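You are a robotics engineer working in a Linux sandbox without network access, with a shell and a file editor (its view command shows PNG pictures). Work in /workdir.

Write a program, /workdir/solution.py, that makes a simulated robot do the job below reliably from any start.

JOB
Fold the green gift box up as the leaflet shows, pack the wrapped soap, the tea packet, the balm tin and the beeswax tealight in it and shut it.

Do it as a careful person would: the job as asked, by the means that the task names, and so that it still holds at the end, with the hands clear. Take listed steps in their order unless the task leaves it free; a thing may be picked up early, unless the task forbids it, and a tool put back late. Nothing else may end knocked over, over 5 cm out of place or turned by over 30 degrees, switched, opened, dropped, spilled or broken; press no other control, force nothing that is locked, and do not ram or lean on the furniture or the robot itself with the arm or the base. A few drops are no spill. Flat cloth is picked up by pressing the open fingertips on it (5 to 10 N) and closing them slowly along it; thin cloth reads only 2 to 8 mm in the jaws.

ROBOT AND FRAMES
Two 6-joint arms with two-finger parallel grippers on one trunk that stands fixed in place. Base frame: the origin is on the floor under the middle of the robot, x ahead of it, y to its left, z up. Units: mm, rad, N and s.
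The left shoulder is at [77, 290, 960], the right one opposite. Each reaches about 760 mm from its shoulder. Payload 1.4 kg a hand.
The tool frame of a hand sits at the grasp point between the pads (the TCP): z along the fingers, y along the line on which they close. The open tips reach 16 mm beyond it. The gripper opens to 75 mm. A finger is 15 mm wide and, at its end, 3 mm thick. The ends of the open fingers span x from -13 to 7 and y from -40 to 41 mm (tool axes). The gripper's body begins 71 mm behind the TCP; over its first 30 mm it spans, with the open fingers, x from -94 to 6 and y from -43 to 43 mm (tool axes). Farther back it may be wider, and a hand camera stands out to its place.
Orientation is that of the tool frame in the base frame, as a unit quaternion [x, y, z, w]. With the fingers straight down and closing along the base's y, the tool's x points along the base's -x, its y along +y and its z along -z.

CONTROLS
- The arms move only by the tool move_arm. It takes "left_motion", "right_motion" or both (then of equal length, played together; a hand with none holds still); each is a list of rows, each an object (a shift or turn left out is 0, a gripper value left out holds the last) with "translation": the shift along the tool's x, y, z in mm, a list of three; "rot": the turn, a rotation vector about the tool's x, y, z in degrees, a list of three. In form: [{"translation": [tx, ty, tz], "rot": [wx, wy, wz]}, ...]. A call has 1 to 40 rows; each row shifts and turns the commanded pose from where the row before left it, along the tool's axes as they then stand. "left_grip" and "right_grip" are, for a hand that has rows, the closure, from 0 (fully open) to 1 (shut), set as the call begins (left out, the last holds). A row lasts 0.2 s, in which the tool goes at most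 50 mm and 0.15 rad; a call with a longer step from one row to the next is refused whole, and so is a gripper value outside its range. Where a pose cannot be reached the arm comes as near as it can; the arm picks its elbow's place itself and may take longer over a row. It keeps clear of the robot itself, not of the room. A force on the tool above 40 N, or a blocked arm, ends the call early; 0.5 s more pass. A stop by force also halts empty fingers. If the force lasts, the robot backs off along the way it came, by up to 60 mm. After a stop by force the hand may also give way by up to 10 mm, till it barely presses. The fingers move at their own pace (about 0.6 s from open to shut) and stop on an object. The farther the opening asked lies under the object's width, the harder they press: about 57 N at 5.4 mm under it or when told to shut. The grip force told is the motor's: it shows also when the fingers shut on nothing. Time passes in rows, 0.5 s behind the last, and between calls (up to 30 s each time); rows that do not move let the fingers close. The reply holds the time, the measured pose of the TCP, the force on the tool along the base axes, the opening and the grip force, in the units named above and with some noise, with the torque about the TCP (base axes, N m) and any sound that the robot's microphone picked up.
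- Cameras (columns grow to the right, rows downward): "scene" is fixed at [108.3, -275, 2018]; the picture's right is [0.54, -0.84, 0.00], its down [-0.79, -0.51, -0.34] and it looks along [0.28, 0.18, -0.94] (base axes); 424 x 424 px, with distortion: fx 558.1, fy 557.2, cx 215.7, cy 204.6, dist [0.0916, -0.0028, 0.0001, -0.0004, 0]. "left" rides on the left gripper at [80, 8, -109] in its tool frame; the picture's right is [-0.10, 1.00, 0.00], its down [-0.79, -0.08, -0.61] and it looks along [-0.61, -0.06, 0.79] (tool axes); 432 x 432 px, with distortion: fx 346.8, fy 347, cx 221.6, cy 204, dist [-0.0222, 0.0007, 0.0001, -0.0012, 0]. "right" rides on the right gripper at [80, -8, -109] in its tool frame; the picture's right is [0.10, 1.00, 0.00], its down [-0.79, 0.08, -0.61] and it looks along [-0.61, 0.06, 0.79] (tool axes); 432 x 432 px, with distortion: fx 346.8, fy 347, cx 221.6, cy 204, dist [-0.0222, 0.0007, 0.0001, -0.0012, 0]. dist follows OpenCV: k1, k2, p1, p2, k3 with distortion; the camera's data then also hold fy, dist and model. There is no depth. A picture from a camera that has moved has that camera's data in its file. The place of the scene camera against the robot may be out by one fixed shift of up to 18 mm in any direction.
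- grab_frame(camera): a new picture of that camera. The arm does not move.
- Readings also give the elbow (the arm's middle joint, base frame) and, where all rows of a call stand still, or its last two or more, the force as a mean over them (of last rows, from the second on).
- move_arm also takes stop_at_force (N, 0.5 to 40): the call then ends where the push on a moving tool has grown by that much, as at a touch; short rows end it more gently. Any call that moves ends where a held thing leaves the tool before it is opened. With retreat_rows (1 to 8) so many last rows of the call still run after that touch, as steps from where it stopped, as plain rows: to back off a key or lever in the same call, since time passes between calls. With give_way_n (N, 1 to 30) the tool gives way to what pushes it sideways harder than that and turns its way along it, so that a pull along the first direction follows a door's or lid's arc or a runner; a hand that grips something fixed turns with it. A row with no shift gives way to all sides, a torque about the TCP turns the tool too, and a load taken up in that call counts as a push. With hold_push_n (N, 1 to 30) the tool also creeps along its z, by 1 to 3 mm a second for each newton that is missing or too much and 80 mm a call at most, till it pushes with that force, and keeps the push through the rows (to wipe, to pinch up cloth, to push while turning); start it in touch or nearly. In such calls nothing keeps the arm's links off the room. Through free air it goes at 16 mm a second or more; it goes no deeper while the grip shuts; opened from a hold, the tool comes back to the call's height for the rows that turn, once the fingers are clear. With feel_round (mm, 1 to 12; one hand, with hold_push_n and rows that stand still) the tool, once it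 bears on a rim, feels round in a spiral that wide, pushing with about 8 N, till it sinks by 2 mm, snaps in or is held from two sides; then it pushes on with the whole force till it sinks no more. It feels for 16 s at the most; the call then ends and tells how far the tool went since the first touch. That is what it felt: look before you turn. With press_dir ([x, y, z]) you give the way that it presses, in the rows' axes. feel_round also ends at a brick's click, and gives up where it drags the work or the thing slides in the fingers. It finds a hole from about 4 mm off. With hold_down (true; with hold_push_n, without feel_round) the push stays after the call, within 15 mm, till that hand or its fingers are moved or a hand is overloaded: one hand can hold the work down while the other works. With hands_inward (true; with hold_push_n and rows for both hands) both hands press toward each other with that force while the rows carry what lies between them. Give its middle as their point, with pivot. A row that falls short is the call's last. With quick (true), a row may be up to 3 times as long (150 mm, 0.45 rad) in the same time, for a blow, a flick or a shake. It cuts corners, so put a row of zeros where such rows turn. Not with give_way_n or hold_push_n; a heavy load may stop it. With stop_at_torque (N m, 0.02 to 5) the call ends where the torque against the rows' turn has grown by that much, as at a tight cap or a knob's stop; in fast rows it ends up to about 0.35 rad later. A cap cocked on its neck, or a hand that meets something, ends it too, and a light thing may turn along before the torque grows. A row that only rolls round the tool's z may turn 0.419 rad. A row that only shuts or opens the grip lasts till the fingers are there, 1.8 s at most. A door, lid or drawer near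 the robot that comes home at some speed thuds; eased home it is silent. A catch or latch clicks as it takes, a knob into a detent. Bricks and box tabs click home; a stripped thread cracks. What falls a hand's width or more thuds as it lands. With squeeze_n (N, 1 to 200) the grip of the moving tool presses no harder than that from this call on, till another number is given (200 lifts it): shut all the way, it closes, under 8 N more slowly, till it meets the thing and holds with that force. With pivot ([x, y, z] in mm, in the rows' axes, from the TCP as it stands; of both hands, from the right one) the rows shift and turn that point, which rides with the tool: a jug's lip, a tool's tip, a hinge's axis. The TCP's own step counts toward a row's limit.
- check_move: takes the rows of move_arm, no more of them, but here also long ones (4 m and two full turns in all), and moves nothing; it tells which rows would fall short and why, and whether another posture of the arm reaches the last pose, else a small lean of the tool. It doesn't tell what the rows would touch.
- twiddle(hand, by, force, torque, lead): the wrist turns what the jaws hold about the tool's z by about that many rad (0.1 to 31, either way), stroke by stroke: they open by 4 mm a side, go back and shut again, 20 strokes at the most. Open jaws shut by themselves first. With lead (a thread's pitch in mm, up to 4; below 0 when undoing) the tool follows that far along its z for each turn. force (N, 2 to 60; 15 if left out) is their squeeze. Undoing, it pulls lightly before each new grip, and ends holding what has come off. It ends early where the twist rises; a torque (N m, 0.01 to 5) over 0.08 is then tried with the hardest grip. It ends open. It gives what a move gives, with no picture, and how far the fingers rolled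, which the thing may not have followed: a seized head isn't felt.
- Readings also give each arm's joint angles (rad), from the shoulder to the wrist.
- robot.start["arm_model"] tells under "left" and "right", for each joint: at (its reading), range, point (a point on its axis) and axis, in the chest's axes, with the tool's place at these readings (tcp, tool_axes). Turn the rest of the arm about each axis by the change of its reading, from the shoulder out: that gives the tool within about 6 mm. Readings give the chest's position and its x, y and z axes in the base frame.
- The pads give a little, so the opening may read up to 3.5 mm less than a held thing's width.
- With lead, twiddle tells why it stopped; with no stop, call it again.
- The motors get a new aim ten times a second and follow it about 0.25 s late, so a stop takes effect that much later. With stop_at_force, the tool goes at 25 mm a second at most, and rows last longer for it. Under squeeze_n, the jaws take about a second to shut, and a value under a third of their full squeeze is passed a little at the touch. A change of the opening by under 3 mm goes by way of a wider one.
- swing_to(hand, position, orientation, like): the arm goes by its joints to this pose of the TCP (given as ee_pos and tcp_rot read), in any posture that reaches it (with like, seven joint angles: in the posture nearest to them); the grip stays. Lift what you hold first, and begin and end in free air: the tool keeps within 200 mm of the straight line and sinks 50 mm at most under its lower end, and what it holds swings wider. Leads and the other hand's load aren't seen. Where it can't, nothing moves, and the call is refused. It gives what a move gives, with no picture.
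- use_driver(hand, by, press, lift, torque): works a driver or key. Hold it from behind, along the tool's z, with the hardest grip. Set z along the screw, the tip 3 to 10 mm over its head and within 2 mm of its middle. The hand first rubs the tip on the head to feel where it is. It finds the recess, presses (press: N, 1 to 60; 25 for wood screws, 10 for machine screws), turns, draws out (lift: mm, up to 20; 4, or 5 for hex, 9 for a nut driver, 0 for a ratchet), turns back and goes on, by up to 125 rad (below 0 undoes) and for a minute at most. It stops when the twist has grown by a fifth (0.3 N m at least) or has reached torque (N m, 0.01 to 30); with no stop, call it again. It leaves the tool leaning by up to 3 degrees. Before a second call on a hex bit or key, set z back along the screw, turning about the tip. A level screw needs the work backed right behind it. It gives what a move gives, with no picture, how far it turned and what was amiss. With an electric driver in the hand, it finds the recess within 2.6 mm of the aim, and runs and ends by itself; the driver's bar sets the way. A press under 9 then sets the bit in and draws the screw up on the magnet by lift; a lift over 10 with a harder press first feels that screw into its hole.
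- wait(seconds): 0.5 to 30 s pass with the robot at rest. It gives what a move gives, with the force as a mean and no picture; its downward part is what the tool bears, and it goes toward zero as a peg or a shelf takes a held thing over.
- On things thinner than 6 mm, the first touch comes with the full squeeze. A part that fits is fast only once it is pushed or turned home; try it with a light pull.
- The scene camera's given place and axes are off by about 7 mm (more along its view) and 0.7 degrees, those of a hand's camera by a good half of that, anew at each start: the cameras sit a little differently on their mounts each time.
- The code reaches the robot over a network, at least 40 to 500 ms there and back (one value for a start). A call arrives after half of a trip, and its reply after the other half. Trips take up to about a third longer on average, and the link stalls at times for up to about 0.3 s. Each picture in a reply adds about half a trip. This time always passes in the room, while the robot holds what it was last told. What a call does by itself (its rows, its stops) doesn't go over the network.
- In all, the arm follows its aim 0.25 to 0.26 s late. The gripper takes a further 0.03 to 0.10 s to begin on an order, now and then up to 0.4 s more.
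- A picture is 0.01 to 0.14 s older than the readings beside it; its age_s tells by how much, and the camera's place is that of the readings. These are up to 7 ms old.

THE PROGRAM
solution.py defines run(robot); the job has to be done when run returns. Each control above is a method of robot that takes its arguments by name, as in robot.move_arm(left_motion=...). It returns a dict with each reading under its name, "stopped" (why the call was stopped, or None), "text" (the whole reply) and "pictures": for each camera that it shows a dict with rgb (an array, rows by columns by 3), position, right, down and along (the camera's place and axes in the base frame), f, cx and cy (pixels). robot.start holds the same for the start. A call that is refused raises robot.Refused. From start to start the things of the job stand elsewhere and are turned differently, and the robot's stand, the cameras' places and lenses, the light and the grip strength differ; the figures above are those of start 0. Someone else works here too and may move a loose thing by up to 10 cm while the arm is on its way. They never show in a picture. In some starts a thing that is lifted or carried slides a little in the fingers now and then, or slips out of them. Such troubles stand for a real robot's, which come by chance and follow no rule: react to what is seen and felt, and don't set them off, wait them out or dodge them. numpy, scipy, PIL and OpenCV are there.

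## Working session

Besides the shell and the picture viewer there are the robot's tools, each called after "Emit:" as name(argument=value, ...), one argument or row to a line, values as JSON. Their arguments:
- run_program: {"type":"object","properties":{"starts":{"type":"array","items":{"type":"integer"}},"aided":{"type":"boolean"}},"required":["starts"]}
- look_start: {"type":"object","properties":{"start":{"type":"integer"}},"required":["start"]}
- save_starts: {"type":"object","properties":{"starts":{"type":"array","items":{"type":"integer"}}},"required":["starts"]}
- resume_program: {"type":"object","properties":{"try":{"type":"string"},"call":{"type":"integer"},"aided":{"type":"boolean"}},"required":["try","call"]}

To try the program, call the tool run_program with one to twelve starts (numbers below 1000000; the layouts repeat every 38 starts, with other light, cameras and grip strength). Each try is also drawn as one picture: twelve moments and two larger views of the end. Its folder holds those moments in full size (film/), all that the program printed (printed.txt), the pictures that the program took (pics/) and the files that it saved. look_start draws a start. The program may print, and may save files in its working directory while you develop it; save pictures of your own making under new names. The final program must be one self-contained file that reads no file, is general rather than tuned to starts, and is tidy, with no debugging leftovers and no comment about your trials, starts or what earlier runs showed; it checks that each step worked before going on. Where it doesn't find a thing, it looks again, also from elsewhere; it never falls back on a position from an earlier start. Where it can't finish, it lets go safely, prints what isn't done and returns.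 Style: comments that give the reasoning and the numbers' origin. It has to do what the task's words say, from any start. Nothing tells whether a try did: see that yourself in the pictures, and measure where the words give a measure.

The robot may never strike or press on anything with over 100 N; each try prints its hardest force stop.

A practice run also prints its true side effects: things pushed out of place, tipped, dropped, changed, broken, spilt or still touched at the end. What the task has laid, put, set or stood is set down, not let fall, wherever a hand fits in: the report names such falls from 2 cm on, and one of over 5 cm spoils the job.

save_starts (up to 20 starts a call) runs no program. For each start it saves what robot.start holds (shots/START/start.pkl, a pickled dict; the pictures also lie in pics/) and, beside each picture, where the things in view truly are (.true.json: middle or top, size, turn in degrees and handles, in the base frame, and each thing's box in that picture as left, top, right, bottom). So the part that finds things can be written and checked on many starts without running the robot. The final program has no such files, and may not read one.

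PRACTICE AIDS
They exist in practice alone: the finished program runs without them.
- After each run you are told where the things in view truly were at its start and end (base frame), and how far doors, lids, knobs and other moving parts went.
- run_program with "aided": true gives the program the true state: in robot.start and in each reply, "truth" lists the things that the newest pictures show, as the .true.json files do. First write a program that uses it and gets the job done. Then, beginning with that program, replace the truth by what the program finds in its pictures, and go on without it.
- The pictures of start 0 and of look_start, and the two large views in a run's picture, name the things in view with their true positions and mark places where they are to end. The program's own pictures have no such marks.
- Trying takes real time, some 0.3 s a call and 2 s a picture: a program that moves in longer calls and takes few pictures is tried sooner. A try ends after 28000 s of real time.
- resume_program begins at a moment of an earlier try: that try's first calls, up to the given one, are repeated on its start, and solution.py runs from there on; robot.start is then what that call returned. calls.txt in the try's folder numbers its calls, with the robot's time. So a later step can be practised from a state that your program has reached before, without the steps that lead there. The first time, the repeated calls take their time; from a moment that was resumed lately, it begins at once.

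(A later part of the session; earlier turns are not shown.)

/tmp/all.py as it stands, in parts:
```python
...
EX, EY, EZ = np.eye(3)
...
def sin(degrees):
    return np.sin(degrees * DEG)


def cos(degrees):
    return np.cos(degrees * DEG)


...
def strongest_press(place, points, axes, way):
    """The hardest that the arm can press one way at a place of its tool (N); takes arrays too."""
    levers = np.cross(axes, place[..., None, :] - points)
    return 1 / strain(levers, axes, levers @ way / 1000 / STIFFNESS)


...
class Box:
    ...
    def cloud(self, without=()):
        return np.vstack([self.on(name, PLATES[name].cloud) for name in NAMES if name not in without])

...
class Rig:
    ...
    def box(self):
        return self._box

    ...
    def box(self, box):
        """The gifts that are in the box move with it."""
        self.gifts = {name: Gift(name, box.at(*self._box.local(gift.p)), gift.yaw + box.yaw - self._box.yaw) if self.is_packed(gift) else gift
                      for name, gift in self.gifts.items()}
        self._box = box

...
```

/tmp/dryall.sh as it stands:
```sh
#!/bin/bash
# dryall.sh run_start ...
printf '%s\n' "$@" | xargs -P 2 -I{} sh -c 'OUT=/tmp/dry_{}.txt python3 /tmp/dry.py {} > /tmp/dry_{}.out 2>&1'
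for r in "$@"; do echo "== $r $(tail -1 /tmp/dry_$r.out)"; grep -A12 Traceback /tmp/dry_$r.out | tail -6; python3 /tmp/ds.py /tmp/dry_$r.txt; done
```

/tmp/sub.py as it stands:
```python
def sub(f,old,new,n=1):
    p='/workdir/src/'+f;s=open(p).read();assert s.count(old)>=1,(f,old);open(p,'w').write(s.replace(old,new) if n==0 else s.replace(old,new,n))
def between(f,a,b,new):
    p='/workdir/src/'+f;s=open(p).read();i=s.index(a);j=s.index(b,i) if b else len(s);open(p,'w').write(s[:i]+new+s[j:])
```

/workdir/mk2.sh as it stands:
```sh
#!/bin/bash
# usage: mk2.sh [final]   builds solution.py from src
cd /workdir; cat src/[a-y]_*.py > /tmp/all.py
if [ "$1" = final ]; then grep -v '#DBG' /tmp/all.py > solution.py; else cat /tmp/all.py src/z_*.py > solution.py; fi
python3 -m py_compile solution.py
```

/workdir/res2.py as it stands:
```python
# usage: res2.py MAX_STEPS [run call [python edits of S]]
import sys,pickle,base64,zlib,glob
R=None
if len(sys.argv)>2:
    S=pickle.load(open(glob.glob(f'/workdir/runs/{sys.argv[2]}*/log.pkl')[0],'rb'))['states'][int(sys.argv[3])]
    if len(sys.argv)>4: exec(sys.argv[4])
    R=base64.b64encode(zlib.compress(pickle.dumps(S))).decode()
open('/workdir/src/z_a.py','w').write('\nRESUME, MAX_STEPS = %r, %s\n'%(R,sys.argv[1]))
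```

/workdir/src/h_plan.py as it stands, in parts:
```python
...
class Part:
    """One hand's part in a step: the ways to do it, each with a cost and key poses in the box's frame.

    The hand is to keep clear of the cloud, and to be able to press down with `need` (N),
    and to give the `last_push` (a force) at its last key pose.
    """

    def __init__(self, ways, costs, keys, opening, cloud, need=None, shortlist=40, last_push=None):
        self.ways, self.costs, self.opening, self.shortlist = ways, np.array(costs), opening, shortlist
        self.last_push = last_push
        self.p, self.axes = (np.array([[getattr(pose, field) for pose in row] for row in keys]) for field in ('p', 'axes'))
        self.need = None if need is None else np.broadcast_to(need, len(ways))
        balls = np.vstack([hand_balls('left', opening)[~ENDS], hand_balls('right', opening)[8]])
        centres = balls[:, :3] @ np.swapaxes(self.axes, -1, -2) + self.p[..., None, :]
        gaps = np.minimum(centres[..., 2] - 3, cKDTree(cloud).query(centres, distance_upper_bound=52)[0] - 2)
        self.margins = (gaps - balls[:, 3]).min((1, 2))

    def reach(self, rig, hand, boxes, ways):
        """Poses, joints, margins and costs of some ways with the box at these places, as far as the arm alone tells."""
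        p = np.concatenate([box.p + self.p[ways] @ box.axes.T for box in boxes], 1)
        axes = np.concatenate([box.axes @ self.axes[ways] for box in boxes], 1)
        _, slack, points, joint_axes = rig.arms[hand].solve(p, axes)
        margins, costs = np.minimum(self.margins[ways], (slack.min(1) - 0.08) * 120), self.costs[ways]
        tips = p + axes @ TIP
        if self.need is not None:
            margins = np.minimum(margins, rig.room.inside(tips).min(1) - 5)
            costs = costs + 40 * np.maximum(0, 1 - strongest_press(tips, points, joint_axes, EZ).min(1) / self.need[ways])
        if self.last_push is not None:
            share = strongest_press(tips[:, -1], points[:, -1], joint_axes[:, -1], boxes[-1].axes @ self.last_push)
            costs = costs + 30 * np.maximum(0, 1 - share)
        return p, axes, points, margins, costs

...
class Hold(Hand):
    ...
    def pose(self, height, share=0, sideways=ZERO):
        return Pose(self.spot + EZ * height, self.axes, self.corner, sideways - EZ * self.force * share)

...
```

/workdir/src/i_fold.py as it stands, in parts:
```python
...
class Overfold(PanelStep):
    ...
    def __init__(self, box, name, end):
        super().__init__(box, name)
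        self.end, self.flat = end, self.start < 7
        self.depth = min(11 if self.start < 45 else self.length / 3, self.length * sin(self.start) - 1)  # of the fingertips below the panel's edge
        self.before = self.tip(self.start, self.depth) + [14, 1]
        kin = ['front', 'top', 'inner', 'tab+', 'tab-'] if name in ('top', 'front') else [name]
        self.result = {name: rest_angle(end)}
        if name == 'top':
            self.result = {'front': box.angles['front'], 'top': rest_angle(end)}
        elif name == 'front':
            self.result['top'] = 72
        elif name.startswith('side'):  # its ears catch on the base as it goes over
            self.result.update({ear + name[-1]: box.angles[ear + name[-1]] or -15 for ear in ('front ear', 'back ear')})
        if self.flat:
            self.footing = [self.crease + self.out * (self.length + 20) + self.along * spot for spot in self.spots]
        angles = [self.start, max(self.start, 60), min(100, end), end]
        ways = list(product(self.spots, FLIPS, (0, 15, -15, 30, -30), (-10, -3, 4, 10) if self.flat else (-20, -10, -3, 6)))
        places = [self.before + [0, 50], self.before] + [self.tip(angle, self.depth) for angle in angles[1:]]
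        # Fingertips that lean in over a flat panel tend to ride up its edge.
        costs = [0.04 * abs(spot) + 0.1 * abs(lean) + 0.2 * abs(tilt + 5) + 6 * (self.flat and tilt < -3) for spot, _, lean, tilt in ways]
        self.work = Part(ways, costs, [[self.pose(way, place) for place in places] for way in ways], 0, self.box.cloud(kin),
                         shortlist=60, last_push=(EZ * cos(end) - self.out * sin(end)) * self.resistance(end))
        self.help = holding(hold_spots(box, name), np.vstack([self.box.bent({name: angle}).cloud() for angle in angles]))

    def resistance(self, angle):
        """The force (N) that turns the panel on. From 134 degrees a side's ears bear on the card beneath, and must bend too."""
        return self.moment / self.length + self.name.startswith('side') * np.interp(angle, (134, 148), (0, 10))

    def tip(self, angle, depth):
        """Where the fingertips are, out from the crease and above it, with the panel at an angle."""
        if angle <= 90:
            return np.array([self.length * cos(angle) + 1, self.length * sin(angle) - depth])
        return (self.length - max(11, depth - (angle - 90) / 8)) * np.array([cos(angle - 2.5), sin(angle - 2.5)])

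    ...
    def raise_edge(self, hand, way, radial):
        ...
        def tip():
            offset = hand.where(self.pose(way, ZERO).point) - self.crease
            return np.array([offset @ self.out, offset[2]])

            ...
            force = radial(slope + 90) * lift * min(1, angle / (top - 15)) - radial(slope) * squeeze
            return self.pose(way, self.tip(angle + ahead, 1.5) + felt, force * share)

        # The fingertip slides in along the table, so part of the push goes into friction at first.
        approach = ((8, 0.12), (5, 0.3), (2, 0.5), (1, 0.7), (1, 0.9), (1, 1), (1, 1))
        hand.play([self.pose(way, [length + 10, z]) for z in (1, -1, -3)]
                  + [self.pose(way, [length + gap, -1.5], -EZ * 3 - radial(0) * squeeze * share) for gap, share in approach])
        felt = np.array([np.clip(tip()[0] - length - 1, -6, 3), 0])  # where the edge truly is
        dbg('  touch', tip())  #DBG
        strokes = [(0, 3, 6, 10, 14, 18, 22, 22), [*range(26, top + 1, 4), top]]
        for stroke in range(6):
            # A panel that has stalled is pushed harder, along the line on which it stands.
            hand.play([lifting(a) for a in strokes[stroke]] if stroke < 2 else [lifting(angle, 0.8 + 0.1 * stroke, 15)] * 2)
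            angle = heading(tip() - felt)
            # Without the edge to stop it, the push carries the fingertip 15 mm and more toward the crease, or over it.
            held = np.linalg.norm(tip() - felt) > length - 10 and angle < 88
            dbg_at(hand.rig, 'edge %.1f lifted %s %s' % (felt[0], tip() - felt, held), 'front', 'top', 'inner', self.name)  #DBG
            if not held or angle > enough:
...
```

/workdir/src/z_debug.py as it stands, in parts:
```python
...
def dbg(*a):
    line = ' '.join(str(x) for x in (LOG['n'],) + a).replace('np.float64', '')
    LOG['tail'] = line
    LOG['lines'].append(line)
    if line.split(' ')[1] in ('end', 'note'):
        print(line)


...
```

```bash
cd /workdir; cat src/j_shift.py | sed -n 100,220p
```

```text
        hand.settle(grip, 3, 2)
        hand.play([self.pose(plan.way, lift) for lift in (0, 0, 0, 10, 25, 45, 65)], 30, squeeze_n=200)


def box_clearance(rig, boxes):
    """Room (mm) between the box at these places and the other things on the table."""
    cloud = Box(ZERO, 0, boxes[0].angles).cloud()
    return min(rig.room.distance(box.p + cloud @ box.axes.T).min() for box in boxes)


def ground_of(boxes):
    """Points of the box that are low enough to meet a gift, at all these places."""
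    cloud = Box(ZERO, 0, boxes[0].angles).cloud()
    return np.vstack([box.p + cloud[cloud[:, 2] < 25] @ box.axes.T for box in boxes])


def gifts_in_the_way(rig, start, goal):
    """Loose gifts that the box would sweep along, or that would lie too near it at the goal."""
    sweep, there = ground_of(stages(start, goal, 7)[1:]), ground_of([goal])
    return [gift for gift in rig.loose_gifts()
            if gift.side_distance(sweep).min() < 12 or gift.side_distance(there).min() < 30]


def balance(rig, box):
    """How far the card's centre of mass lies within the table's edges. A slip of the hold can slide it 30 mm."""
    return rig.room.inside(box.at(0, 55, 0))


def free_places(rig):
    """Other places, on a grid, to which the box can be slid without meeting anything that is mapped."""
    box, facing = rig.box, 180 * round(rig.box.yaw / 180)
    least = min(20, box_clearance(rig, [box]))
    places = [Box((x, y), facing + yaw, box.angles)
              for x in np.arange(max(rig.room.near + 45, 310), 570, 30) for y in range(-300, 301, 50)
              for yaw in range(-30, 31, 15)]
    return [place for place in places if abs(place.at(0, 80, 0)[1]) < 210 and shift_of(box, place) > NEAR_ENOUGH
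            and balance(rig, place) > 45 and box_clearance(rig, [place]) >= 20 and box_clearance(rig, stages(box, place, 5)) >= least - 5]


def gifts_under(rig, plan):
    """Loose gifts that lie where a plan has the hands."""
    return [gift for gift in rig.loose_gifts() if plan.hand and gift_gaps(plan.balls, gift).min() < 3]


def best_place(rig, steps, floor):
    """The place for the box that suits the next step, and as many as may be of those after it; None if there is none.

    Each step that can be done there saves a shift of the box, and counts 8; a gift that has to make room costs 5.
    """
    def plan_at(place, step, least):
        # The box ends up to 12 mm beside the place that it was meant for.
        return step.plan(rig, [place], [], least) if step.stands(rig, place, 12) else NO_PLAN

    def attempt(place):
        return steps[0].label, *place.p, place.yaw

    plans = {place: plan_at(place, steps[0], floor) for place in free_places(rig)}
    values = {place: min(plan.score, 6) - 0.01 * shift_of(rig.box, place) - 20 * rig.tried[attempt(place)]
              - 5 * len({*gifts_in_the_way(rig, rig.box, place), *gifts_under(rig, plan)})
              - 0.2 * max(0, 65 - balance(rig, place))
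              for place, plan in plans.items() if plan.hand}
    if not values:
        return None
    going = [place for place in values if plans[place].score > GOOD + 2]
    for step in steps[1:]:
        going = sorted(going, key=values.get, reverse=True)[:40]
        later = {place: plan_at(place, step, GOOD + 2).score for place in going}
        going = [place for place in going if later[place] > GOOD + 2]
        for place in going:
            values[place] += 8 + 0.3 * min(later[place], 4)
    place = max(values, key=values.get)
    dbg('best place', place.p[:2], place.yaw, '%.0f value %.0f' % (plans[place].score, values[place]), 'of', len(plans), len(values))  #DBG
    rig.tried[attempt(place)] += 1
    return place


def packing_place(rig):
    """The place where the box can be shut, and to which the fewest gifts have to be carried in two goes."""
    shut, trial = Shut(rig.box), copy(rig)
    scores = {place: shut.plan(rig, [place], [], GOOD + 2).score for place in free_places(rig) + [rig.box]}
    in_the_way = {place: gifts_in_the_way(rig, rig.box, place) for place in scores if scores[place] > GOOD + 2}
    values = {place: 0.3 * min(scores[place], 8) - 0.01 * shift_of(rig.box, place) - 4 * (len(gifts) + (place is not rig.box))
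              for place, gifts in in_the_way.items()}
    best = -np.inf, rig.box
    for place in sorted(values, key=values.get, reverse=True):
        if values[place] <= best[0]:
            break
        trial.box = place
        carries = [plan_carries(trial, gift, [berth(place, gift.name)])[0] for gift in rig.loose_gifts() if gift not in in_the_way[place]]
        value = values[place] - sum(np.interp(carry.score, (GOOD, GOOD + 1, 4), (5, 2, 0)) for carry in carries)
        best = max(best, (value, place), key=lambda entry: entry[0])
    dbg('best place', best[1].p[:2], best[1].yaw, '%.0f value %.0f' % (scores[best[1]], best[0]), 'for packing of', len(values))  #DBG
    return best[1]


def shift_box(rig, goal):
    """Take the box to a place, or as far toward it as the arms reach, in few pulls."""
    for _ in range(4):
        if shift_of(rig.box, goal) < NEAR_ENOUGH:
            return
        if not all(park(rig, gift.name, ground_of(stages(rig.box, goal, 7))) for gift in gifts_in_the_way(rig, rig.box, goal)):
            return
        box = rig.box
        if is_locked(box):
            options = [(Tow(box), goal, 0)]
        else:
            options = [(Drag(box, 2), goal, 0), (Drag(box, 1), Box(goal.p, box.yaw, box.angles), 14)]
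        pulls = [(step, between(box, end, f), cost + 20 * (1 - f)) for step, end, cost in options for f in (1, 0.6, 0.3)]
        pulls = [(step.plan(rig, stages(box, between(box, end, step.OVERSHOOT)), rig.loose_gifts()), step, end, cost)
                 for step, end, cost in pulls
                 if shift_of(box, end) > 15 and box_clearance(rig, [end]) > min(10, box_clearance(rig, [box]))
                 and balance(rig, between(box, end, step.OVERSHOOT)) > min(25, balance(rig, box))]
        plan, step, end, _ = max(pulls, key=lambda pull: pull[0].score - pull[3], default=(NO_PLAN,) * 4)
        dbg('shift', plan[:4], 'to', getattr(end, 'p', 0), getattr(end, 'yaw', 0))  #DBG
        if plan.score < WORST:
            return
        step.perform(rig, plan, between(box, end, step.OVERSHOOT))
        rig.box = end
        check_box(rig)
```

```bash
cd /workdir; python3 - <<'E'
import sys; sys.path.insert(0,'/tmp')
from sub import *
sub('h_plan.py','''    The hand is to keep clear of the cloud, and to be able to press down with `need` (N),
    and to give the `last_push` (a force) at its last key pose.
''','''    The hand is to keep clear of the cloud, to be able to press down with `need` (N), and to give
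    the `pushes`: each is a key pose's number, a force, and the share of it that would be of no use at all.
''')
sub('h_plan.py','shortlist=40, last_push=None):','shortlist=40, pushes=()):')
sub('h_plan.py','        self.last_push = last_push\n','        self.pushes = pushes\n')
sub('h_plan.py','''        if self.last_push is not None:
            share = strongest_press(tips[:, -1], points[:, -1], joint_axes[:, -1], boxes[-1].axes @ self.last_push)
            costs = costs + 30 * np.maximum(0, 1 - share)
''','''        for key, force, useless in self.pushes:
            share = strongest_press(tips[:, key], points[:, key], joint_axes[:, key], boxes[0].axes @ force)
            costs = costs + np.interp(share, (useless, 1), (28, 0))
''')
sub('i_fold.py','''        # Fingertips that lean in over a flat panel tend to ride up its edge.
        costs = [0.04 * abs(spot) + 0.1 * abs(lean) + 0.2 * abs(tilt + 5) + 6 * (self.flat and tilt < -3) for spot, _, lean, tilt in ways]
        self.work = Part(ways, costs, [[self.pose(way, place) for place in places] for way in ways], 0, self.box.cloud(kin),
                         shortlist=60, last_push=(EZ * cos(end) - self.out * sin(end)) * self.resistance(end))
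''','''        # Fingertips that point at a flat panel's edge tend to ride up it.
        costs = [0.04 * abs(spot) + 0.1 * abs(lean) + 0.2 * abs(tilt - (2 if self.flat else -5)) for spot, _, lean, tilt in ways]
        pushes = [(-1, (EZ * cos(end) - self.out * sin(end)) * self.resistance(end), 0)]
        if self.flat and len(kin) > 1:  # the wall's top yields to 220 N mm, with its edge 33 mm above the crease
            pushes.append((2, -self.out * 8.2, 0.8))
        self.work = Part(ways, costs, [[self.pose(way, place) for place in places] for way in ways], 0, self.box.cloud(kin),
                         shortlist=60, pushes=pushes)
''')
sub('i_fold.py',"(-10, -3, 4, 10) if self.flat","(-3, 4, 10) if self.flat")
sub('i_fold.py',"        dbg('  touch', tip())  #DBG\n","")
E
grep -n "last_push" src/*.py; python3 res2.py 99; ./mk2.sh; /tmp/dryall.sh 068_start212 066_start87 065_start71 067_start179; grep -a "plan Overfold \(top\|front\)" /tmp/dry_068_start212.txt /tmp/dry_066_start87.txt /tmp/dry_065_start71.txt /tmp/dry_067_start179.txt
```

```text
== 068_start212 rows 3337 pics 94
Lv side+ -9R, Ov side+ 2L, Lv side- -12R, ->(373 100 195 3), carry:soap10l, carry:tealight14l, carry:balm16l, shift, Lv side- 3L, Ov side- -2L, fe+ 2L, fe- 4L, be+ 1R, be- -16L, ->(463 -50 165 4), carry:tealight14l, shift, be- 4R, Ov top 10L, Ov front 1L, RollIn front 6L, 
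say Trouble: the inner wall does not go down
, RollIn front 1L, 
say Trouble: the inner wall does not go down
, RollIn front -4L, Lv wing+ -6R, Ov wing+ 6L, Lv wing- -3R, Ov wing- -8R, Lv flap 5R, Ov flap 2R, StandBack back -10R, ->(463 -50 165 0 9), carry:tea6l, carry:soap-4l, carry:balm7l, carry:tealight10l, Shut lid 9R, PressLid lid 14L, 
say done
, end  cpu 26
== 066_start87 rows 3446 pics 100
Lv side+ -6R, Ov side+ 3L, Lv side- -11R, ->(365 50 195 2), carry:soap14l, carry:tea14l, carry:tealight15r, carry:balm16l, shift, shift, Lv side- 2L, Ov side- -1L, fe+ -3L, fe- 4L, be+ 4R, be- -40R, ->(455 -50 165 4), be- -40R, ->(395 0 180 4), shift, be- 4R, Ov top 10L, Ov front 2L, RollIn front 6L, Lv wing+ -19R, ->(335 150 210 3), shift, Lv wing+ 3L, Ov wing+ 12R, Lv wing- -1L, Ov wing- 4L, Lv flap 3R, Ov flap 10R, StandBack back -11R, ->(395 150 165 -8), shift, StandBack back -8R, ->(425 100 165 8), shift, carry:tea3l, carry:soap-5l, carry:balm9l, carry:tealight8r, Shut lid 8R, PressLid lid 14L, 
say done
, end  cpu 47
== 065_start71 rows 3169 pics 92
Lv side+ -4R, Ov side+ -15R, ->(415 -100 150 11), carry:tealight16l, carry:balm16l, carry:soap15l, shift, Ov side+ 11L, Lv side- 2R, Ov side- 5R, fe+ 6L, fe- -40R, ->(385 -50 180 4), shift, fe- 4L, be+ 1R, be- 4R, Ov top 10L, Ov front 2L, RollIn front 6L, Lv wing+ -40R, ->(505 0 150 4), shift, Lv wing+ 4R, Ov wing+ 10L, Lv wing- 2R, Ov wing- 3R, Lv flap 1R, Ov flap 12R, StandBack back -17R, ->(475 0 165 -8), shift, StandBack back -8R, ->(475 0 165 0 9), carry:tea2l, carry:soap1l, carry:balm10l, carry:tealight8l, Shut lid 9R, PressLid lid 14L, 
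say done
, end  cpu 37
== 067_start179 rows 3152 pics 85
Lv side+ -10R, ->(370 -50 30 3), shift, Lv side+ 3L, Ov side+ 5L, Lv side- 3L, Ov side- 0R, fe+ 4R, fe- 7R, be+ -34R, ->(370 -50 0 4), shift, be+ 4L, be- -1L, Ov top 10R, Ov front 0R, RollIn front 6R, Lv wing+ -2L, Ov wing+ 5L, Lv wing- 0R, Ov wing- -14L, ->(340 -100 -15 7), shift, Ov wing- 7L, Lv flap 4L, Ov flap 13L, StandBack back -10L, carry:balm16l, StandBack back -10L, ->(340 -100 -15 000), carry:tea15l, carry:soap13l, carry:balm7l, carry:tealight7l, Shut lid 12L, PressLid lid 14L, 
say done
, end  cpu 57
/tmp/dry_068_start212.txt:245 plan Overfold top 10 ('left', (0, 1, -15, -3), ((0, 140, 3.0), 9))
/tmp/dry_068_start212.txt:265 plan Overfold front 1 ('left', (0, 1, -30, -3), ((0, 20, 3.0), 161))
/tmp/dry_066_start87.txt:235 plan Overfold top 10 ('left', (0, 1, -15, -3), ((0, 140, 3.0), 31))
/tmp/dry_066_start87.txt:255 plan Overfold front 2 ('left', (0, 1, -15, -3), ((0, 20, 3.0), 161))
/tmp/dry_065_start71.txt:229 plan Overfold top 10 ('left', (0, 1, -15, -3), ((0, 140, 3.0), 27))
/tmp/dry_065_start71.txt:249 plan Overfold front 2 ('left', (0, 1, 15, -3), ((0, 20, 3.0), 96))
/tmp/dry_067_start179.txt:173 plan Overfold top 10 ('right', (0, -1, 15, -3), ((0, 140, 3.0), 5))
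/tmp/dry_067_start179.txt:193 plan Overfold front 0 ('right', (0, -1, 0, -3), ((-35, 20, 3.0), 114))
```

Emit:
run_program(
  starts=[250,239,261,253,234,231,237,251,254,258,264,262],
  aided=true,
)

```text
start 250: the program ran to its end; ended at 1406 s after 722 calls; force stops 0; side effects: none; picture: runs/071_start250/film.png
truly, at the start (base frame, mm): green gift box middle [457.0, -177.0, 731.0], turned 179.0 degrees; wrapped soap middle [563.0, 52.0, 739.0], turned 122.0 degrees; green gift box inside top [457.0, -179.0, 733.0], turned 179.0 degrees; tea packet middle [625.0, 171.0, 739.0], turned 108.0 degrees; balm tin middle [424.0, 65.0, 739.0], turned -155.0 degrees; beeswax tealight middle [515.0, 133.0, 738.0], turned -33.0 degrees; mould tube middle [402.0, 370.0, 772.0], turned -90.0 degrees; mould tube middle [487.0, 370.0, 772.0], turned -90.0 degrees; green gift box right front ear middle [348.0, -80.0, 731.0], turned to -0.0 degrees (shut 90.0, open 0.0); green gift box right side middle [346.0, -175.0, 731.0], turned to -0.0 degrees (shut 90.0, open 0.0); mould tube middle [402.0, 445.0, 772.0], turned -90.0 degrees; green gift box inner wall middle [460.0, -28.0, 731.0], turned to 0.0 degrees (shut 90.0, open 0.0); green gift box right back ear middle [345.0, -269.0, 731.0], turned to 0.0 degrees (shut 90.0, open 0.0); green gift box wall top middle [459.0, -55.0, 731.0], turned to -0.0 degrees (shut 90.0, open 0.0); green gift box front wall middle [459.0, -83.0, 731.0], turned to -0.0 degrees (shut 90.0, open 0.0); wick pin middle [632.0, 353.0, 800.0], turned -90.0 degrees
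truly, at the end (base frame, mm): green gift box inside top [397.0, 22.0, 733.0], turned -165.0 degrees; mould tube middle [402.0, 370.0, 772.0], turned -90.0 degrees; mould tube middle [402.0, 445.0, 772.0], turned -90.0 degrees; mould tube middle [487.0, 370.0, 772.0], turned -90.0 degrees; mould tube middle [487.0, 445.0, 772.0], turned -90.0 degrees; green gift box wall top middle [380.0, 87.0, 781.0], turned to 89.1 degrees (shut 90.0, open 0.0); green gift box front wall middle [379.0, 90.0, 756.0], turned to 89.4 degrees (shut 90.0, open 0.0); green gift box inner wall middle [381.0, 83.0, 756.0], turned to 90.1 degrees (shut 90.0, open 0.0); green gift box lid flap middle [382.0, 79.0, 754.0], turned to 84.3 degrees (shut 90.0, open 0.0); wick pin middle [632.0, 353.0, 800.0], turned -90.0 degrees; wick pin middle [632.0, 387.0, 800.0], turned -90.0 degrees; green gift box lid middle [399.0, 16.0, 777.0], turned to 95.3 degrees (shut 90.0, open 0.0); wick pin middle [632.0, 421.0, 800.0], turned -90.0 degrees; green gift box back wall middle [414.0, -45.0, 756.0], turned to 87.6 degrees (shut 90.0, open 0.0); green gift box right side middle [313.0, 1.0, 756.0], turned to 90.4 degrees (shut 90.0, open 0.0); green gift box right lid wing middle [321.0, -2.0, 759.0], turned to 97.5 degrees (shut 90.0, open 0.0)
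truly, parts that move: green gift box right front ear turns from 90 (shut) to 0 (open) degrees: -0 at the start, -75.6 to 162.1 on the way, 89.6 at the end; green gift box right side turns from 90 (shut) to 0 (open) degrees: -0 at the start, -0 to 160.1 on the way, 90.4 at the end; green gift box inner wall turns from 90 (shut) to 0 (open) degrees: 0 at the start, 0 to 109.6 on the way, 90.1 at the end; green gift box right back ear turns from 90 (shut) to 0 (open) degrees: 0 at the start, -75.5 to 160.6 on the way, 89.5 at the end; green gift box wall top turns from 90 (shut) to 0 (open) degrees: -0 at the start, -0 to 149.8 on the way, 89.1 at the end; green gift box front wall turns from 90 (shut) to 0 (open) degrees: -0 at the start, -0.1 to 90.7 on the way, 89.4 at the end; green gift box right lid wing turns from 90 (shut) to 0 (open) degrees: 0 at the start, 0 to 167.3 on the way, 97.5 at the end; green gift box lid turns from 90 (shut) to 0 (open) degrees: -0 at the start, -0.7 to 95.4 on the way, 95.3 at the end
Carrying the soap: stopped in row 3 (left hand): the held thing left the tool
The box is folded, packed and shut.
722 end front 89 top 89 inner 90 back 88 lid 95 flap 84 side+ 90 side- 90 front ear+ 90 front ear- 90 back ear+ 90 back ear- 90 wing+ 98 wing- 92 cpu 72

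start 239: the program ran to its end; ended at 1294 s after 705 calls; force stops 1, the hardest at 40 N; side effects: none; picture: runs/071_start239/film.png
truly, at the start (base frame, mm): green gift box middle [459.0, -260.0, 731.0], turned 163.0 degrees; wrapped soap middle [594.0, -7.0, 739.0], turned -37.0 degrees; green gift box inside top [459.0, -262.0, 733.0], turned 163.0 degrees; tea packet middle [495.0, 124.0, 739.0], turned 27.0 degrees; balm tin middle [410.0, 72.0, 739.0], turned -4.0 degrees; beeswax tealight middle [359.0, -2.0, 738.0], turned 4.0 degrees; green gift box right side middle [353.0, -228.0, 731.0], turned to 0.0 degrees (shut 90.0, open 0.0); green gift box right back ear middle [326.0, -317.0, 731.0], turned to 0.0 degrees (shut 90.0, open 0.0); green gift box right front ear middle [381.0, -137.0, 731.0], turned to -0.0 degrees (shut 90.0, open 0.0); green gift box back wall middle [432.0, -350.0, 731.0], turned to -0.0 degrees (shut 90.0, open 0.0); green gift box front wall middle [487.0, -171.0, 731.0], turned to -0.0 degrees (shut 90.0, open 0.0); green gift box wall top middle [495.0, -144.0, 731.0], turned to -0.0 degrees (shut 90.0, open 0.0); green gift box inner wall middle [503.0, -118.0, 731.0], turned to 0.0 degrees (shut 90.0, open 0.0); green gift box right lid wing middle [309.0, -408.0, 731.0], turned to 0.0 degrees (shut 90.0, open 0.0); green gift box left side middle [566.0, -293.0, 731.0], turned to -0.0 degrees (shut 90.0, open 0.0); green gift box lid middle [406.0, -435.0, 731.0], turned to -0.0 degrees (shut 90.0, open 0.0)
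truly, at the end (base frame, mm): green gift box middle [470.0, 138.0, 731.0], turned 166.0 degrees; green gift box inside top [470.0, 137.0, 733.0], turned 166.0 degrees; mould tube middle [402.0, 320.0, 772.0], turned -90.0 degrees; mould tube middle [487.0, 320.0, 772.0], turned -90.0 degrees; mould tube middle [487.0, 395.0, 772.0], turned -90.0 degrees; green gift box right side middle [386.0, 160.0, 756.0], turned to 89.8 degrees (shut 90.0, open 0.0); green gift box right lid wing middle [391.0, 153.0, 759.0], turned to 93.7 degrees (shut 90.0, open 0.0); green gift box wall top middle [486.0, 202.0, 780.0], turned to 94.9 degrees (shut 90.0, open 0.0); green gift box front wall middle [487.0, 206.0, 756.0], turned to 89.4 degrees (shut 90.0, open 0.0); green gift box inner wall middle [486.0, 199.0, 756.0], turned to 84.3 degrees (shut 90.0, open 0.0); green gift box lid flap middle [484.0, 194.0, 754.0], turned to 84.3 degrees (shut 90.0, open 0.0); green gift box lid middle [469.0, 132.0, 777.0], turned to 95.3 degrees (shut 90.0, open 0.0); green gift box right back ear middle [397.0, 89.0, 756.0], turned to 89.4 degrees (shut 90.0, open 0.0); wick pin middle [632.0, 337.0, 800.0], turned -90.0 degrees; wick pin middle [632.0, 303.0, 800.0], turned -90.0 degrees; pouring pan middle [372.0, 600.0, 737.0], turned -90.0 degrees
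truly, parts that move: green gift box right side turns from 90 (shut) to 0 (open) degrees: 0 at the start, 0 to 157.4 on the way, 89.8 at the end; green gift box right back ear turns from 90 (shut) to 0 (open) degrees: 0 at the start, -66.8 to 163 on the way, 89.4 at the end; green gift box right front ear turns from 90 (shut) to 0 (open) degrees: -0 at the start, -66.9 to 163 on the way, 89.6 at the end; green gift box back wall turns from 90 (shut) to 0 (open) degrees: -0 at the start, -2 to 90.5 on the way, 87.6 at the end; green gift box front wall turns from 90 (shut) to 0 (open) degrees: -0 at the start, -0.3 to 90.6 on the way, 89.4 at the end; green gift box wall top turns from 90 (shut) to 0 (open) degrees: -0 at the start, -0.8 to 153 on the way, 94.9 at the end; green gift box inner wall turns from 90 (shut) to 0 (open) degrees: 0 at the start, -1.6 to 109.8 on the way, 84.3 at the end; green gift box right lid wing turns from 90 (shut) to 0 (open) degrees: 0 at the start, 0 to 169.6 on the way, 93.7 at the end
Trouble: the fingers slip off the edge of the top
The box is folded, packed and shut.
705 end front 89 top 95 inner 84 back 88 lid 95 flap 84 side+ 90 side- 90 front ear+ 90 front ear- 90 back ear+ 89 back ear- 89 wing+ 94 wing- 90 cpu 72

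start 261: the program ran to its end; ended at 1729 s after 932 calls; force stops 0; side effects: none; picture: runs/071_start261/film.png
truly, at the start (base frame, mm): green gift box middle [468.0, -283.0, 731.0], turned -151.0 degrees; wrapped soap middle [476.0, -61.0, 739.0], turned 160.0 degrees; green gift box inside top [469.0, -285.0, 733.0], turned -151.0 degrees; tea packet middle [589.0, 112.0, 739.0], turned -72.0 degrees; balm tin middle [460.0, 47.0, 739.0], turned -2.0 degrees; beeswax tealight middle [346.0, -89.0, 738.0], turned 11.0 degrees; mould tube middle [402.0, 395.0, 772.0], turned -90.0 degrees; green gift box right front ear middle [326.0, -253.0, 731.0], turned to -0.0 degrees (shut 90.0, open 0.0); mould tube middle [487.0, 395.0, 772.0], turned -90.0 degrees; mould tube middle [402.0, 320.0, 772.0], turned -90.0 degrees; green gift box right side middle [371.0, -336.0, 731.0], turned to 0.0 degrees (shut 90.0, open 0.0); green gift box front wall middle [424.0, -201.0, 731.0], turned to -0.0 degrees (shut 90.0, open 0.0); mould tube middle [487.0, 320.0, 772.0], turned -90.0 degrees; green gift box wall top middle [410.0, -176.0, 731.0], turned to -0.0 degrees (shut 90.0, open 0.0); green gift box inner wall middle [397.0, -152.0, 731.0], turned to 0.0 degrees (shut 90.0, open 0.0); pouring pan middle [372.0, 600.0, 737.0], turned -90.0 degrees
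truly, at the end (base frame, mm): green gift box inside top [439.0, 72.0, 733.0], turned 162.0 degrees; mould tube middle [402.0, 320.0, 772.0], turned -90.0 degrees; mould tube middle [487.0, 320.0, 772.0], turned -90.0 degrees; mould tube middle [487.0, 395.0, 772.0], turned -90.0 degrees; green gift box right side middle [357.0, 101.0, 756.0], turned to 89.8 degrees (shut 90.0, open 0.0); green gift box wall top middle [460.0, 137.0, 780.0], turned to 91.0 degrees (shut 90.0, open 0.0); green gift box right lid wing middle [360.0, 95.0, 759.0], turned to 89.5 degrees (shut 90.0, open 0.0); green gift box front wall middle [461.0, 140.0, 756.0], turned to 89.4 degrees (shut 90.0, open 0.0); green gift box inner wall middle [459.0, 133.0, 756.0], turned to 88.2 degrees (shut 90.0, open 0.0); green gift box lid flap middle [457.0, 129.0, 754.0], turned to 84.3 degrees (shut 90.0, open 0.0); green gift box lid middle [437.0, 67.0, 777.0], turned to 95.3 degrees (shut 90.0, open 0.0); pouring pan middle [372.0, 600.0, 737.0], turned -90.0 degrees; wick pin middle [632.0, 337.0, 800.0], turned -90.0 degrees; wick pin middle [632.0, 303.0, 800.0], turned -90.0 degrees; wick pin middle [632.0, 371.0, 800.0], turned -90.0 degrees; wick pin middle [632.0, 405.0, 800.0], turned -90.0 degrees
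truly, parts that move: green gift box right front ear turns from 90 (shut) to 0 (open) degrees: -0 at the start, -45.6 to 162.1 on the way, 89.6 at the end; green gift box right side turns from 90 (shut) to 0 (open) degrees: 0 at the start, 0 to 151.3 on the way, 89.8 at the end; green gift box front wall turns from 90 (shut) to 0 (open) degrees: -0 at the start, -0.1 to 90.7 on the way, 89.4 at the end; green gift box wall top turns from 90 (shut) to 0 (open) degrees: -0 at the start, -0 to 150.8 on the way, 91 at the end; green gift box inner wall turns from 90 (shut) to 0 (open) degrees: 0 at the start, 0 to 109.8 on the way, 88.2 at the end; green gift box right back ear turns from 90 (shut) to 0 (open) degrees: 0 at the start, -45.6 to 164.5 on the way, 89.4 at the end; green gift box right lid wing turns from 90 (shut) to 0 (open) degrees: 0 at the start, 0 to 168.5 on the way, 89.5 at the end; green gift box back wall turns from 90 (shut) to 0 (open) degrees: -0 at the start, -4.8 to 90.6 on the way, 87.6 at the end
The box does not show under the balm tin, which goes back to where it lay.
The box is folded, packed and shut.
932 end front 89 top 91 inner 88 back 88 lid 95 flap 84 side+ 90 side- 90 front ear+ 90 front ear- 90 back ear+ 89 back ear- 89 wing+ 90 wing- 90 cpu 117

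start 253: the program ran to its end; ended at 730 s after 294 calls; force stops 0; side effects: none; picture: runs/071_start253/film.png
truly, at the start (base frame, mm): green gift box middle [547.0, -211.0, 731.0], turned 28.0 degrees; wrapped soap middle [462.0, 228.0, 739.0], turned -86.0 degrees; green gift box inside top [546.0, -209.0, 733.0], turned 28.0 degrees; tea packet middle [555.0, 109.0, 739.0], turned -144.0 degrees; balm tin middle [575.0, 200.0, 739.0], turned 27.0 degrees; beeswax tealight middle [667.0, -5.0, 738.0], turned -14.0 degrees; green gift box left back ear middle [405.0, -182.0, 731.0], turned to 0.0 degrees (shut 90.0, open 0.0); green gift box left lid wing middle [371.0, -96.0, 731.0], turned to 0.0 degrees (shut 90.0, open 0.0); green gift box left side middle [450.0, -264.0, 731.0], turned to 0.0 degrees (shut 90.0, open 0.0); green gift box back wall middle [503.0, -128.0, 731.0], turned to -0.0 degrees (shut 90.0, open 0.0); green gift box lid middle [460.0, -51.0, 731.0], turned to -0.0 degrees (shut 90.0, open 0.0); green gift box lid flap middle [420.0, 23.0, 731.0], turned to 0.0 degrees (shut 90.0, open 0.0); green gift box left front ear middle [495.0, -347.0, 731.0], turned to -0.0 degrees (shut 90.0, open 0.0); green gift box right lid wing middle [547.0, 0.0, 731.0], turned to 0.0 degrees (shut 90.0, open 0.0); green gift box right back ear middle [600.0, -76.0, 731.0], turned to 0.0 degrees (shut 90.0, open 0.0); green gift box front wall middle [592.0, -293.0, 731.0], turned to -0.0 degrees (shut 90.0, open 0.0)
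truly, at the end (base frame, mm): green gift box middle [471.0, -156.0, 732.0], turned -15.0 degrees; wrapped soap middle [462.0, 228.0, 739.0], turned -86.0 degrees; green gift box inside top [472.0, -154.0, 733.0], turned -15.0 degrees; tea packet middle [590.0, 287.0, 739.0], turned -121.0 degrees; balm tin middle [575.0, 200.0, 739.0], turned 27.0 degrees; beeswax tealight middle [620.0, -446.0, 738.0], turned -75.0 degrees; green gift box left front ear middle [397.0, -205.0, 757.0], turned to 88.5 degrees (shut 90.0, open 0.0); green gift box inner wall middle [432.0, -300.0, 732.0], turned to -0.0 degrees (shut 90.0, open 0.0); green gift box wall top middle [439.0, -273.0, 732.0], turned to 0.2 degrees (shut 90.0, open 0.0); green gift box front wall middle [446.0, -246.0, 732.0], turned to 0.7 degrees (shut 90.0, open 0.0); green gift box right front ear middle [510.0, -236.0, 757.0], turned to 88.2 degrees (shut 90.0, open 0.0); green gift box left side middle [387.0, -133.0, 756.0], turned to 87.9 degrees (shut 90.0, open 0.0); green gift box right side middle [556.0, -179.0, 756.0], turned to 87.8 degrees (shut 90.0, open 0.0); green gift box left back ear middle [393.0, -44.0, 756.0], turned to -39.0 degrees (shut 90.0, open 0.0); green gift box back wall middle [496.0, -65.0, 732.0], turned to -0.4 degrees (shut 90.0, open 0.0); green gift box left lid wing middle [423.0, 49.0, 732.0], turned to 0.4 degrees (shut 90.0, open 0.0)
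truly, parts that move: green gift box left back ear turns from 90 (shut) to 0 (open) degrees: 0 at the start, -75 to 0.2 on the way, -39 at the end; green gift box left lid wing turns from 90 (shut) to 0 (open) degrees: 0 at the start, 0 to 0.5 on the way, 0.4 at the end; green gift box left side turns from 90 (shut) to 0 (open) degrees: 0 at the start, 0 to 160.1 on the way, 87.9 at the end; green gift box back wall turns from 90 (shut) to 0 (open) degrees: -0 at the start, -2.4 to 0.9 on the way, -0.4 at the end; green gift box lid turns from 90 (shut) to 0 (open) degrees: -0 at the start, -0.1 to 1.8 on the way, 0.3 at the end; green gift box lid flap turns from 90 (shut) to 0 (open) degrees: 0 at the start, 0 to 0.4 on the way, 0.4 at the end; green gift box left front ear turns from 90 (shut) to 0 (open) degrees: -0 at the start, -75 to 162 on the way, 88.5 at the end; green gift box right lid wing turns from 90 (shut) to 0 (open) degrees: 0 at the start, 0 to 0.4 on the way, 0.4 at the end
Trouble: there is no room for the hands at the back ear+
Trouble: there is no room for the hands at the back ear+
294 end side+ 88 side- 88 front ear+ 88 front ear- 88 back ear+ -41 back ear- -39 cpu 56

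start 234: the program ran to its end; ended at 1350 s after 678 calls; force stops 0; side effects: none; picture: runs/071_start234/film.png
truly, at the start (base frame, mm): green gift box middle [529.0, -220.0, 731.0], turned 33.0 degrees; wrapped soap middle [527.0, 246.0, 739.0], turned -72.0 degrees; green gift box inside top [528.0, -219.0, 733.0], turned 33.0 degrees; tea packet middle [450.0, 125.0, 739.0], turned 156.0 degrees; balm tin middle [652.0, 145.0, 739.0], turned -149.0 degrees; beeswax tealight middle [619.0, 287.0, 738.0], turned -73.0 degrees; mould tube middle [452.0, 545.0, 772.0], turned -90.0 degrees; mould tube middle [452.0, 470.0, 772.0], turned -90.0 degrees; mould tube middle [537.0, 545.0, 772.0], turned -90.0 degrees; mould tube middle [537.0, 470.0, 772.0], turned -90.0 degrees; green gift box left lid wing middle [344.0, -120.0, 731.0], turned to 0.0 degrees (shut 90.0, open 0.0); pouring pan middle [422.0, 750.0, 737.0], turned -90.0 degrees; green gift box left back ear middle [385.0, -202.0, 731.0], turned to 0.0 degrees (shut 90.0, open 0.0); green gift box lid flap middle [384.0, 3.0, 731.0], turned to 0.0 degrees (shut 90.0, open 0.0); green gift box lid middle [430.0, -67.0, 731.0], turned to -0.0 degrees (shut 90.0, open 0.0); wick bar middle [502.0, 750.0, 736.0], turned -90.0 degrees
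truly, at the end (base frame, mm): green gift box middle [428.0, -102.0, 731.0], turned 15.0 degrees; wrapped soap middle [640.0, 383.0, 739.0], turned 29.0 degrees; green gift box inside top [427.0, -100.0, 733.0], turned 15.0 degrees; tea packet middle [573.0, 418.0, 739.0], turned 6.0 degrees; balm tin middle [652.0, 145.0, 739.0], turned -149.0 degrees; beeswax tealight middle [619.0, 287.0, 738.0], turned -73.0 degrees; green gift box left front ear middle [389.0, -180.0, 757.0], turned to 89.6 degrees (shut 90.0, open 0.0); green gift box lid flap middle [379.0, 82.0, 875.0], turned to 58.7 degrees (shut 90.0, open 0.0); mould tube middle [452.0, 470.0, 772.0], turned -90.0 degrees; green gift box wall top middle [444.0, -165.0, 781.0], turned to 85.5 degrees (shut 90.0, open 0.0); green gift box left side middle [344.0, -124.0, 756.0], turned to 89.0 degrees (shut 90.0, open 0.0); green gift box front wall middle [445.0, -169.0, 756.0], turned to 89.4 degrees (shut 90.0, open 0.0); green gift box inner wall middle [443.0, -162.0, 757.0], turned to 93.6 degrees (shut 90.0, open 0.0); mould tube middle [452.0, 545.0, 772.0], turned -90.0 degrees; green gift box lid middle [389.0, 44.0, 810.0], turned to 5.3 degrees (shut 90.0, open 0.0); mould tube middle [537.0, 470.0, 772.0], turned -90.0 degrees
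truly, parts that move: green gift box left lid wing turns from 90 (shut) to 0 (open) degrees: 0 at the start, 0 to 166.7 on the way, 97 at the end; green gift box left back ear turns from 90 (shut) to 0 (open) degrees: 0 at the start, -49 to 160.5 on the way, 89.4 at the end; green gift box lid flap turns from 90 (shut) to 0 (open) degrees: 0 at the start, 0 to 110.8 on the way, 58.7 at the end; green gift box lid turns from 90 (shut) to 0 (open) degrees: -0 at the start, -0.2 to 18.9 on the way, 5.3 at the end; green gift box left side turns from 90 (shut) to 0 (open) degrees: 0 at the start, 0 to 152 on the way, 89 at the end; green gift box left front ear turns from 90 (shut) to 0 (open) degrees: -0 at the start, -49.1 to 152.9 on the way, 89.6 at the end; green gift box front wall turns from 90 (shut) to 0 (open) degrees: -0 at the start, -1.2 to 90.7 on the way, 89.4 at the end; green gift box wall top turns from 90 (shut) to 0 (open) degrees: -0 at the start, -0.1 to 149.6 on the way, 85.5 at the end
Trouble: there is no way to move the tea packet
Trouble: there is no way to move the tea packet
Trouble: there is no way to move the tea packet
Trouble: there is no way to move the tea packet
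Trouble: there is no way to move the tea packet
Not done: packing the tea packet, packing the soap, packing the balm tin, packing the tealight, shutting the lid (the tea packet does not get into the box).
678 end front 89 top 86 inner 94 back 41 lid 5 flap 59 side+ 89 side- 89 front ear+ 90 front ear- 90 back ear+ 88 back ear- 89 wing+ 93 wing- 97 cpu 87

start 231: the program ran to its end; ended at 1589 s after 829 calls; force stops 1, the hardest at 40 N; side effects: none; picture: runs/071_start231/film.png
truly, at the start (base frame, mm): green gift box middle [334.0, -242.0, 731.0], turned 2.0 degrees; wrapped soap middle [422.0, 89.0, 739.0], turned 151.0 degrees; green gift box inside top [334.0, -240.0, 733.0], turned 2.0 degrees; tea packet middle [264.0, 150.0, 739.0], turned 35.0 degrees; balm tin middle [375.0, 215.0, 739.0], turned -152.0 degrees; beeswax tealight middle [328.0, 67.0, 738.0], turned -16.0 degrees; green gift box lid flap middle [325.0, 24.0, 731.0], turned to 0.0 degrees (shut 90.0, open 0.0); green gift box back wall middle [331.0, -148.0, 731.0], turned to -0.0 degrees (shut 90.0, open 0.0); green gift box left side middle [223.0, -246.0, 731.0], turned to -0.0 degrees (shut 90.0, open 0.0); green gift box right side middle [446.0, -238.0, 731.0], turned to 0.0 degrees (shut 90.0, open 0.0); green gift box front wall middle [338.0, -335.0, 731.0], turned to -0.0 degrees (shut 90.0, open 0.0); green gift box left back ear middle [220.0, -152.0, 731.0], turned to 0.0 degrees (shut 90.0, open 0.0); green gift box right back ear middle [442.0, -145.0, 731.0], turned to 0.0 degrees (shut 90.0, open 0.0); green gift box wall top middle [339.0, -363.0, 731.0], turned to -0.0 degrees (shut 90.0, open 0.0); green gift box lid middle [328.0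, -60.0, 731.0], turned to -0.0 degrees (shut 90.0, open 0.0); green gift box left front ear middle [227.0, -341.0, 731.0], turned to -0.0 degrees (shut 90.0, open 0.0)
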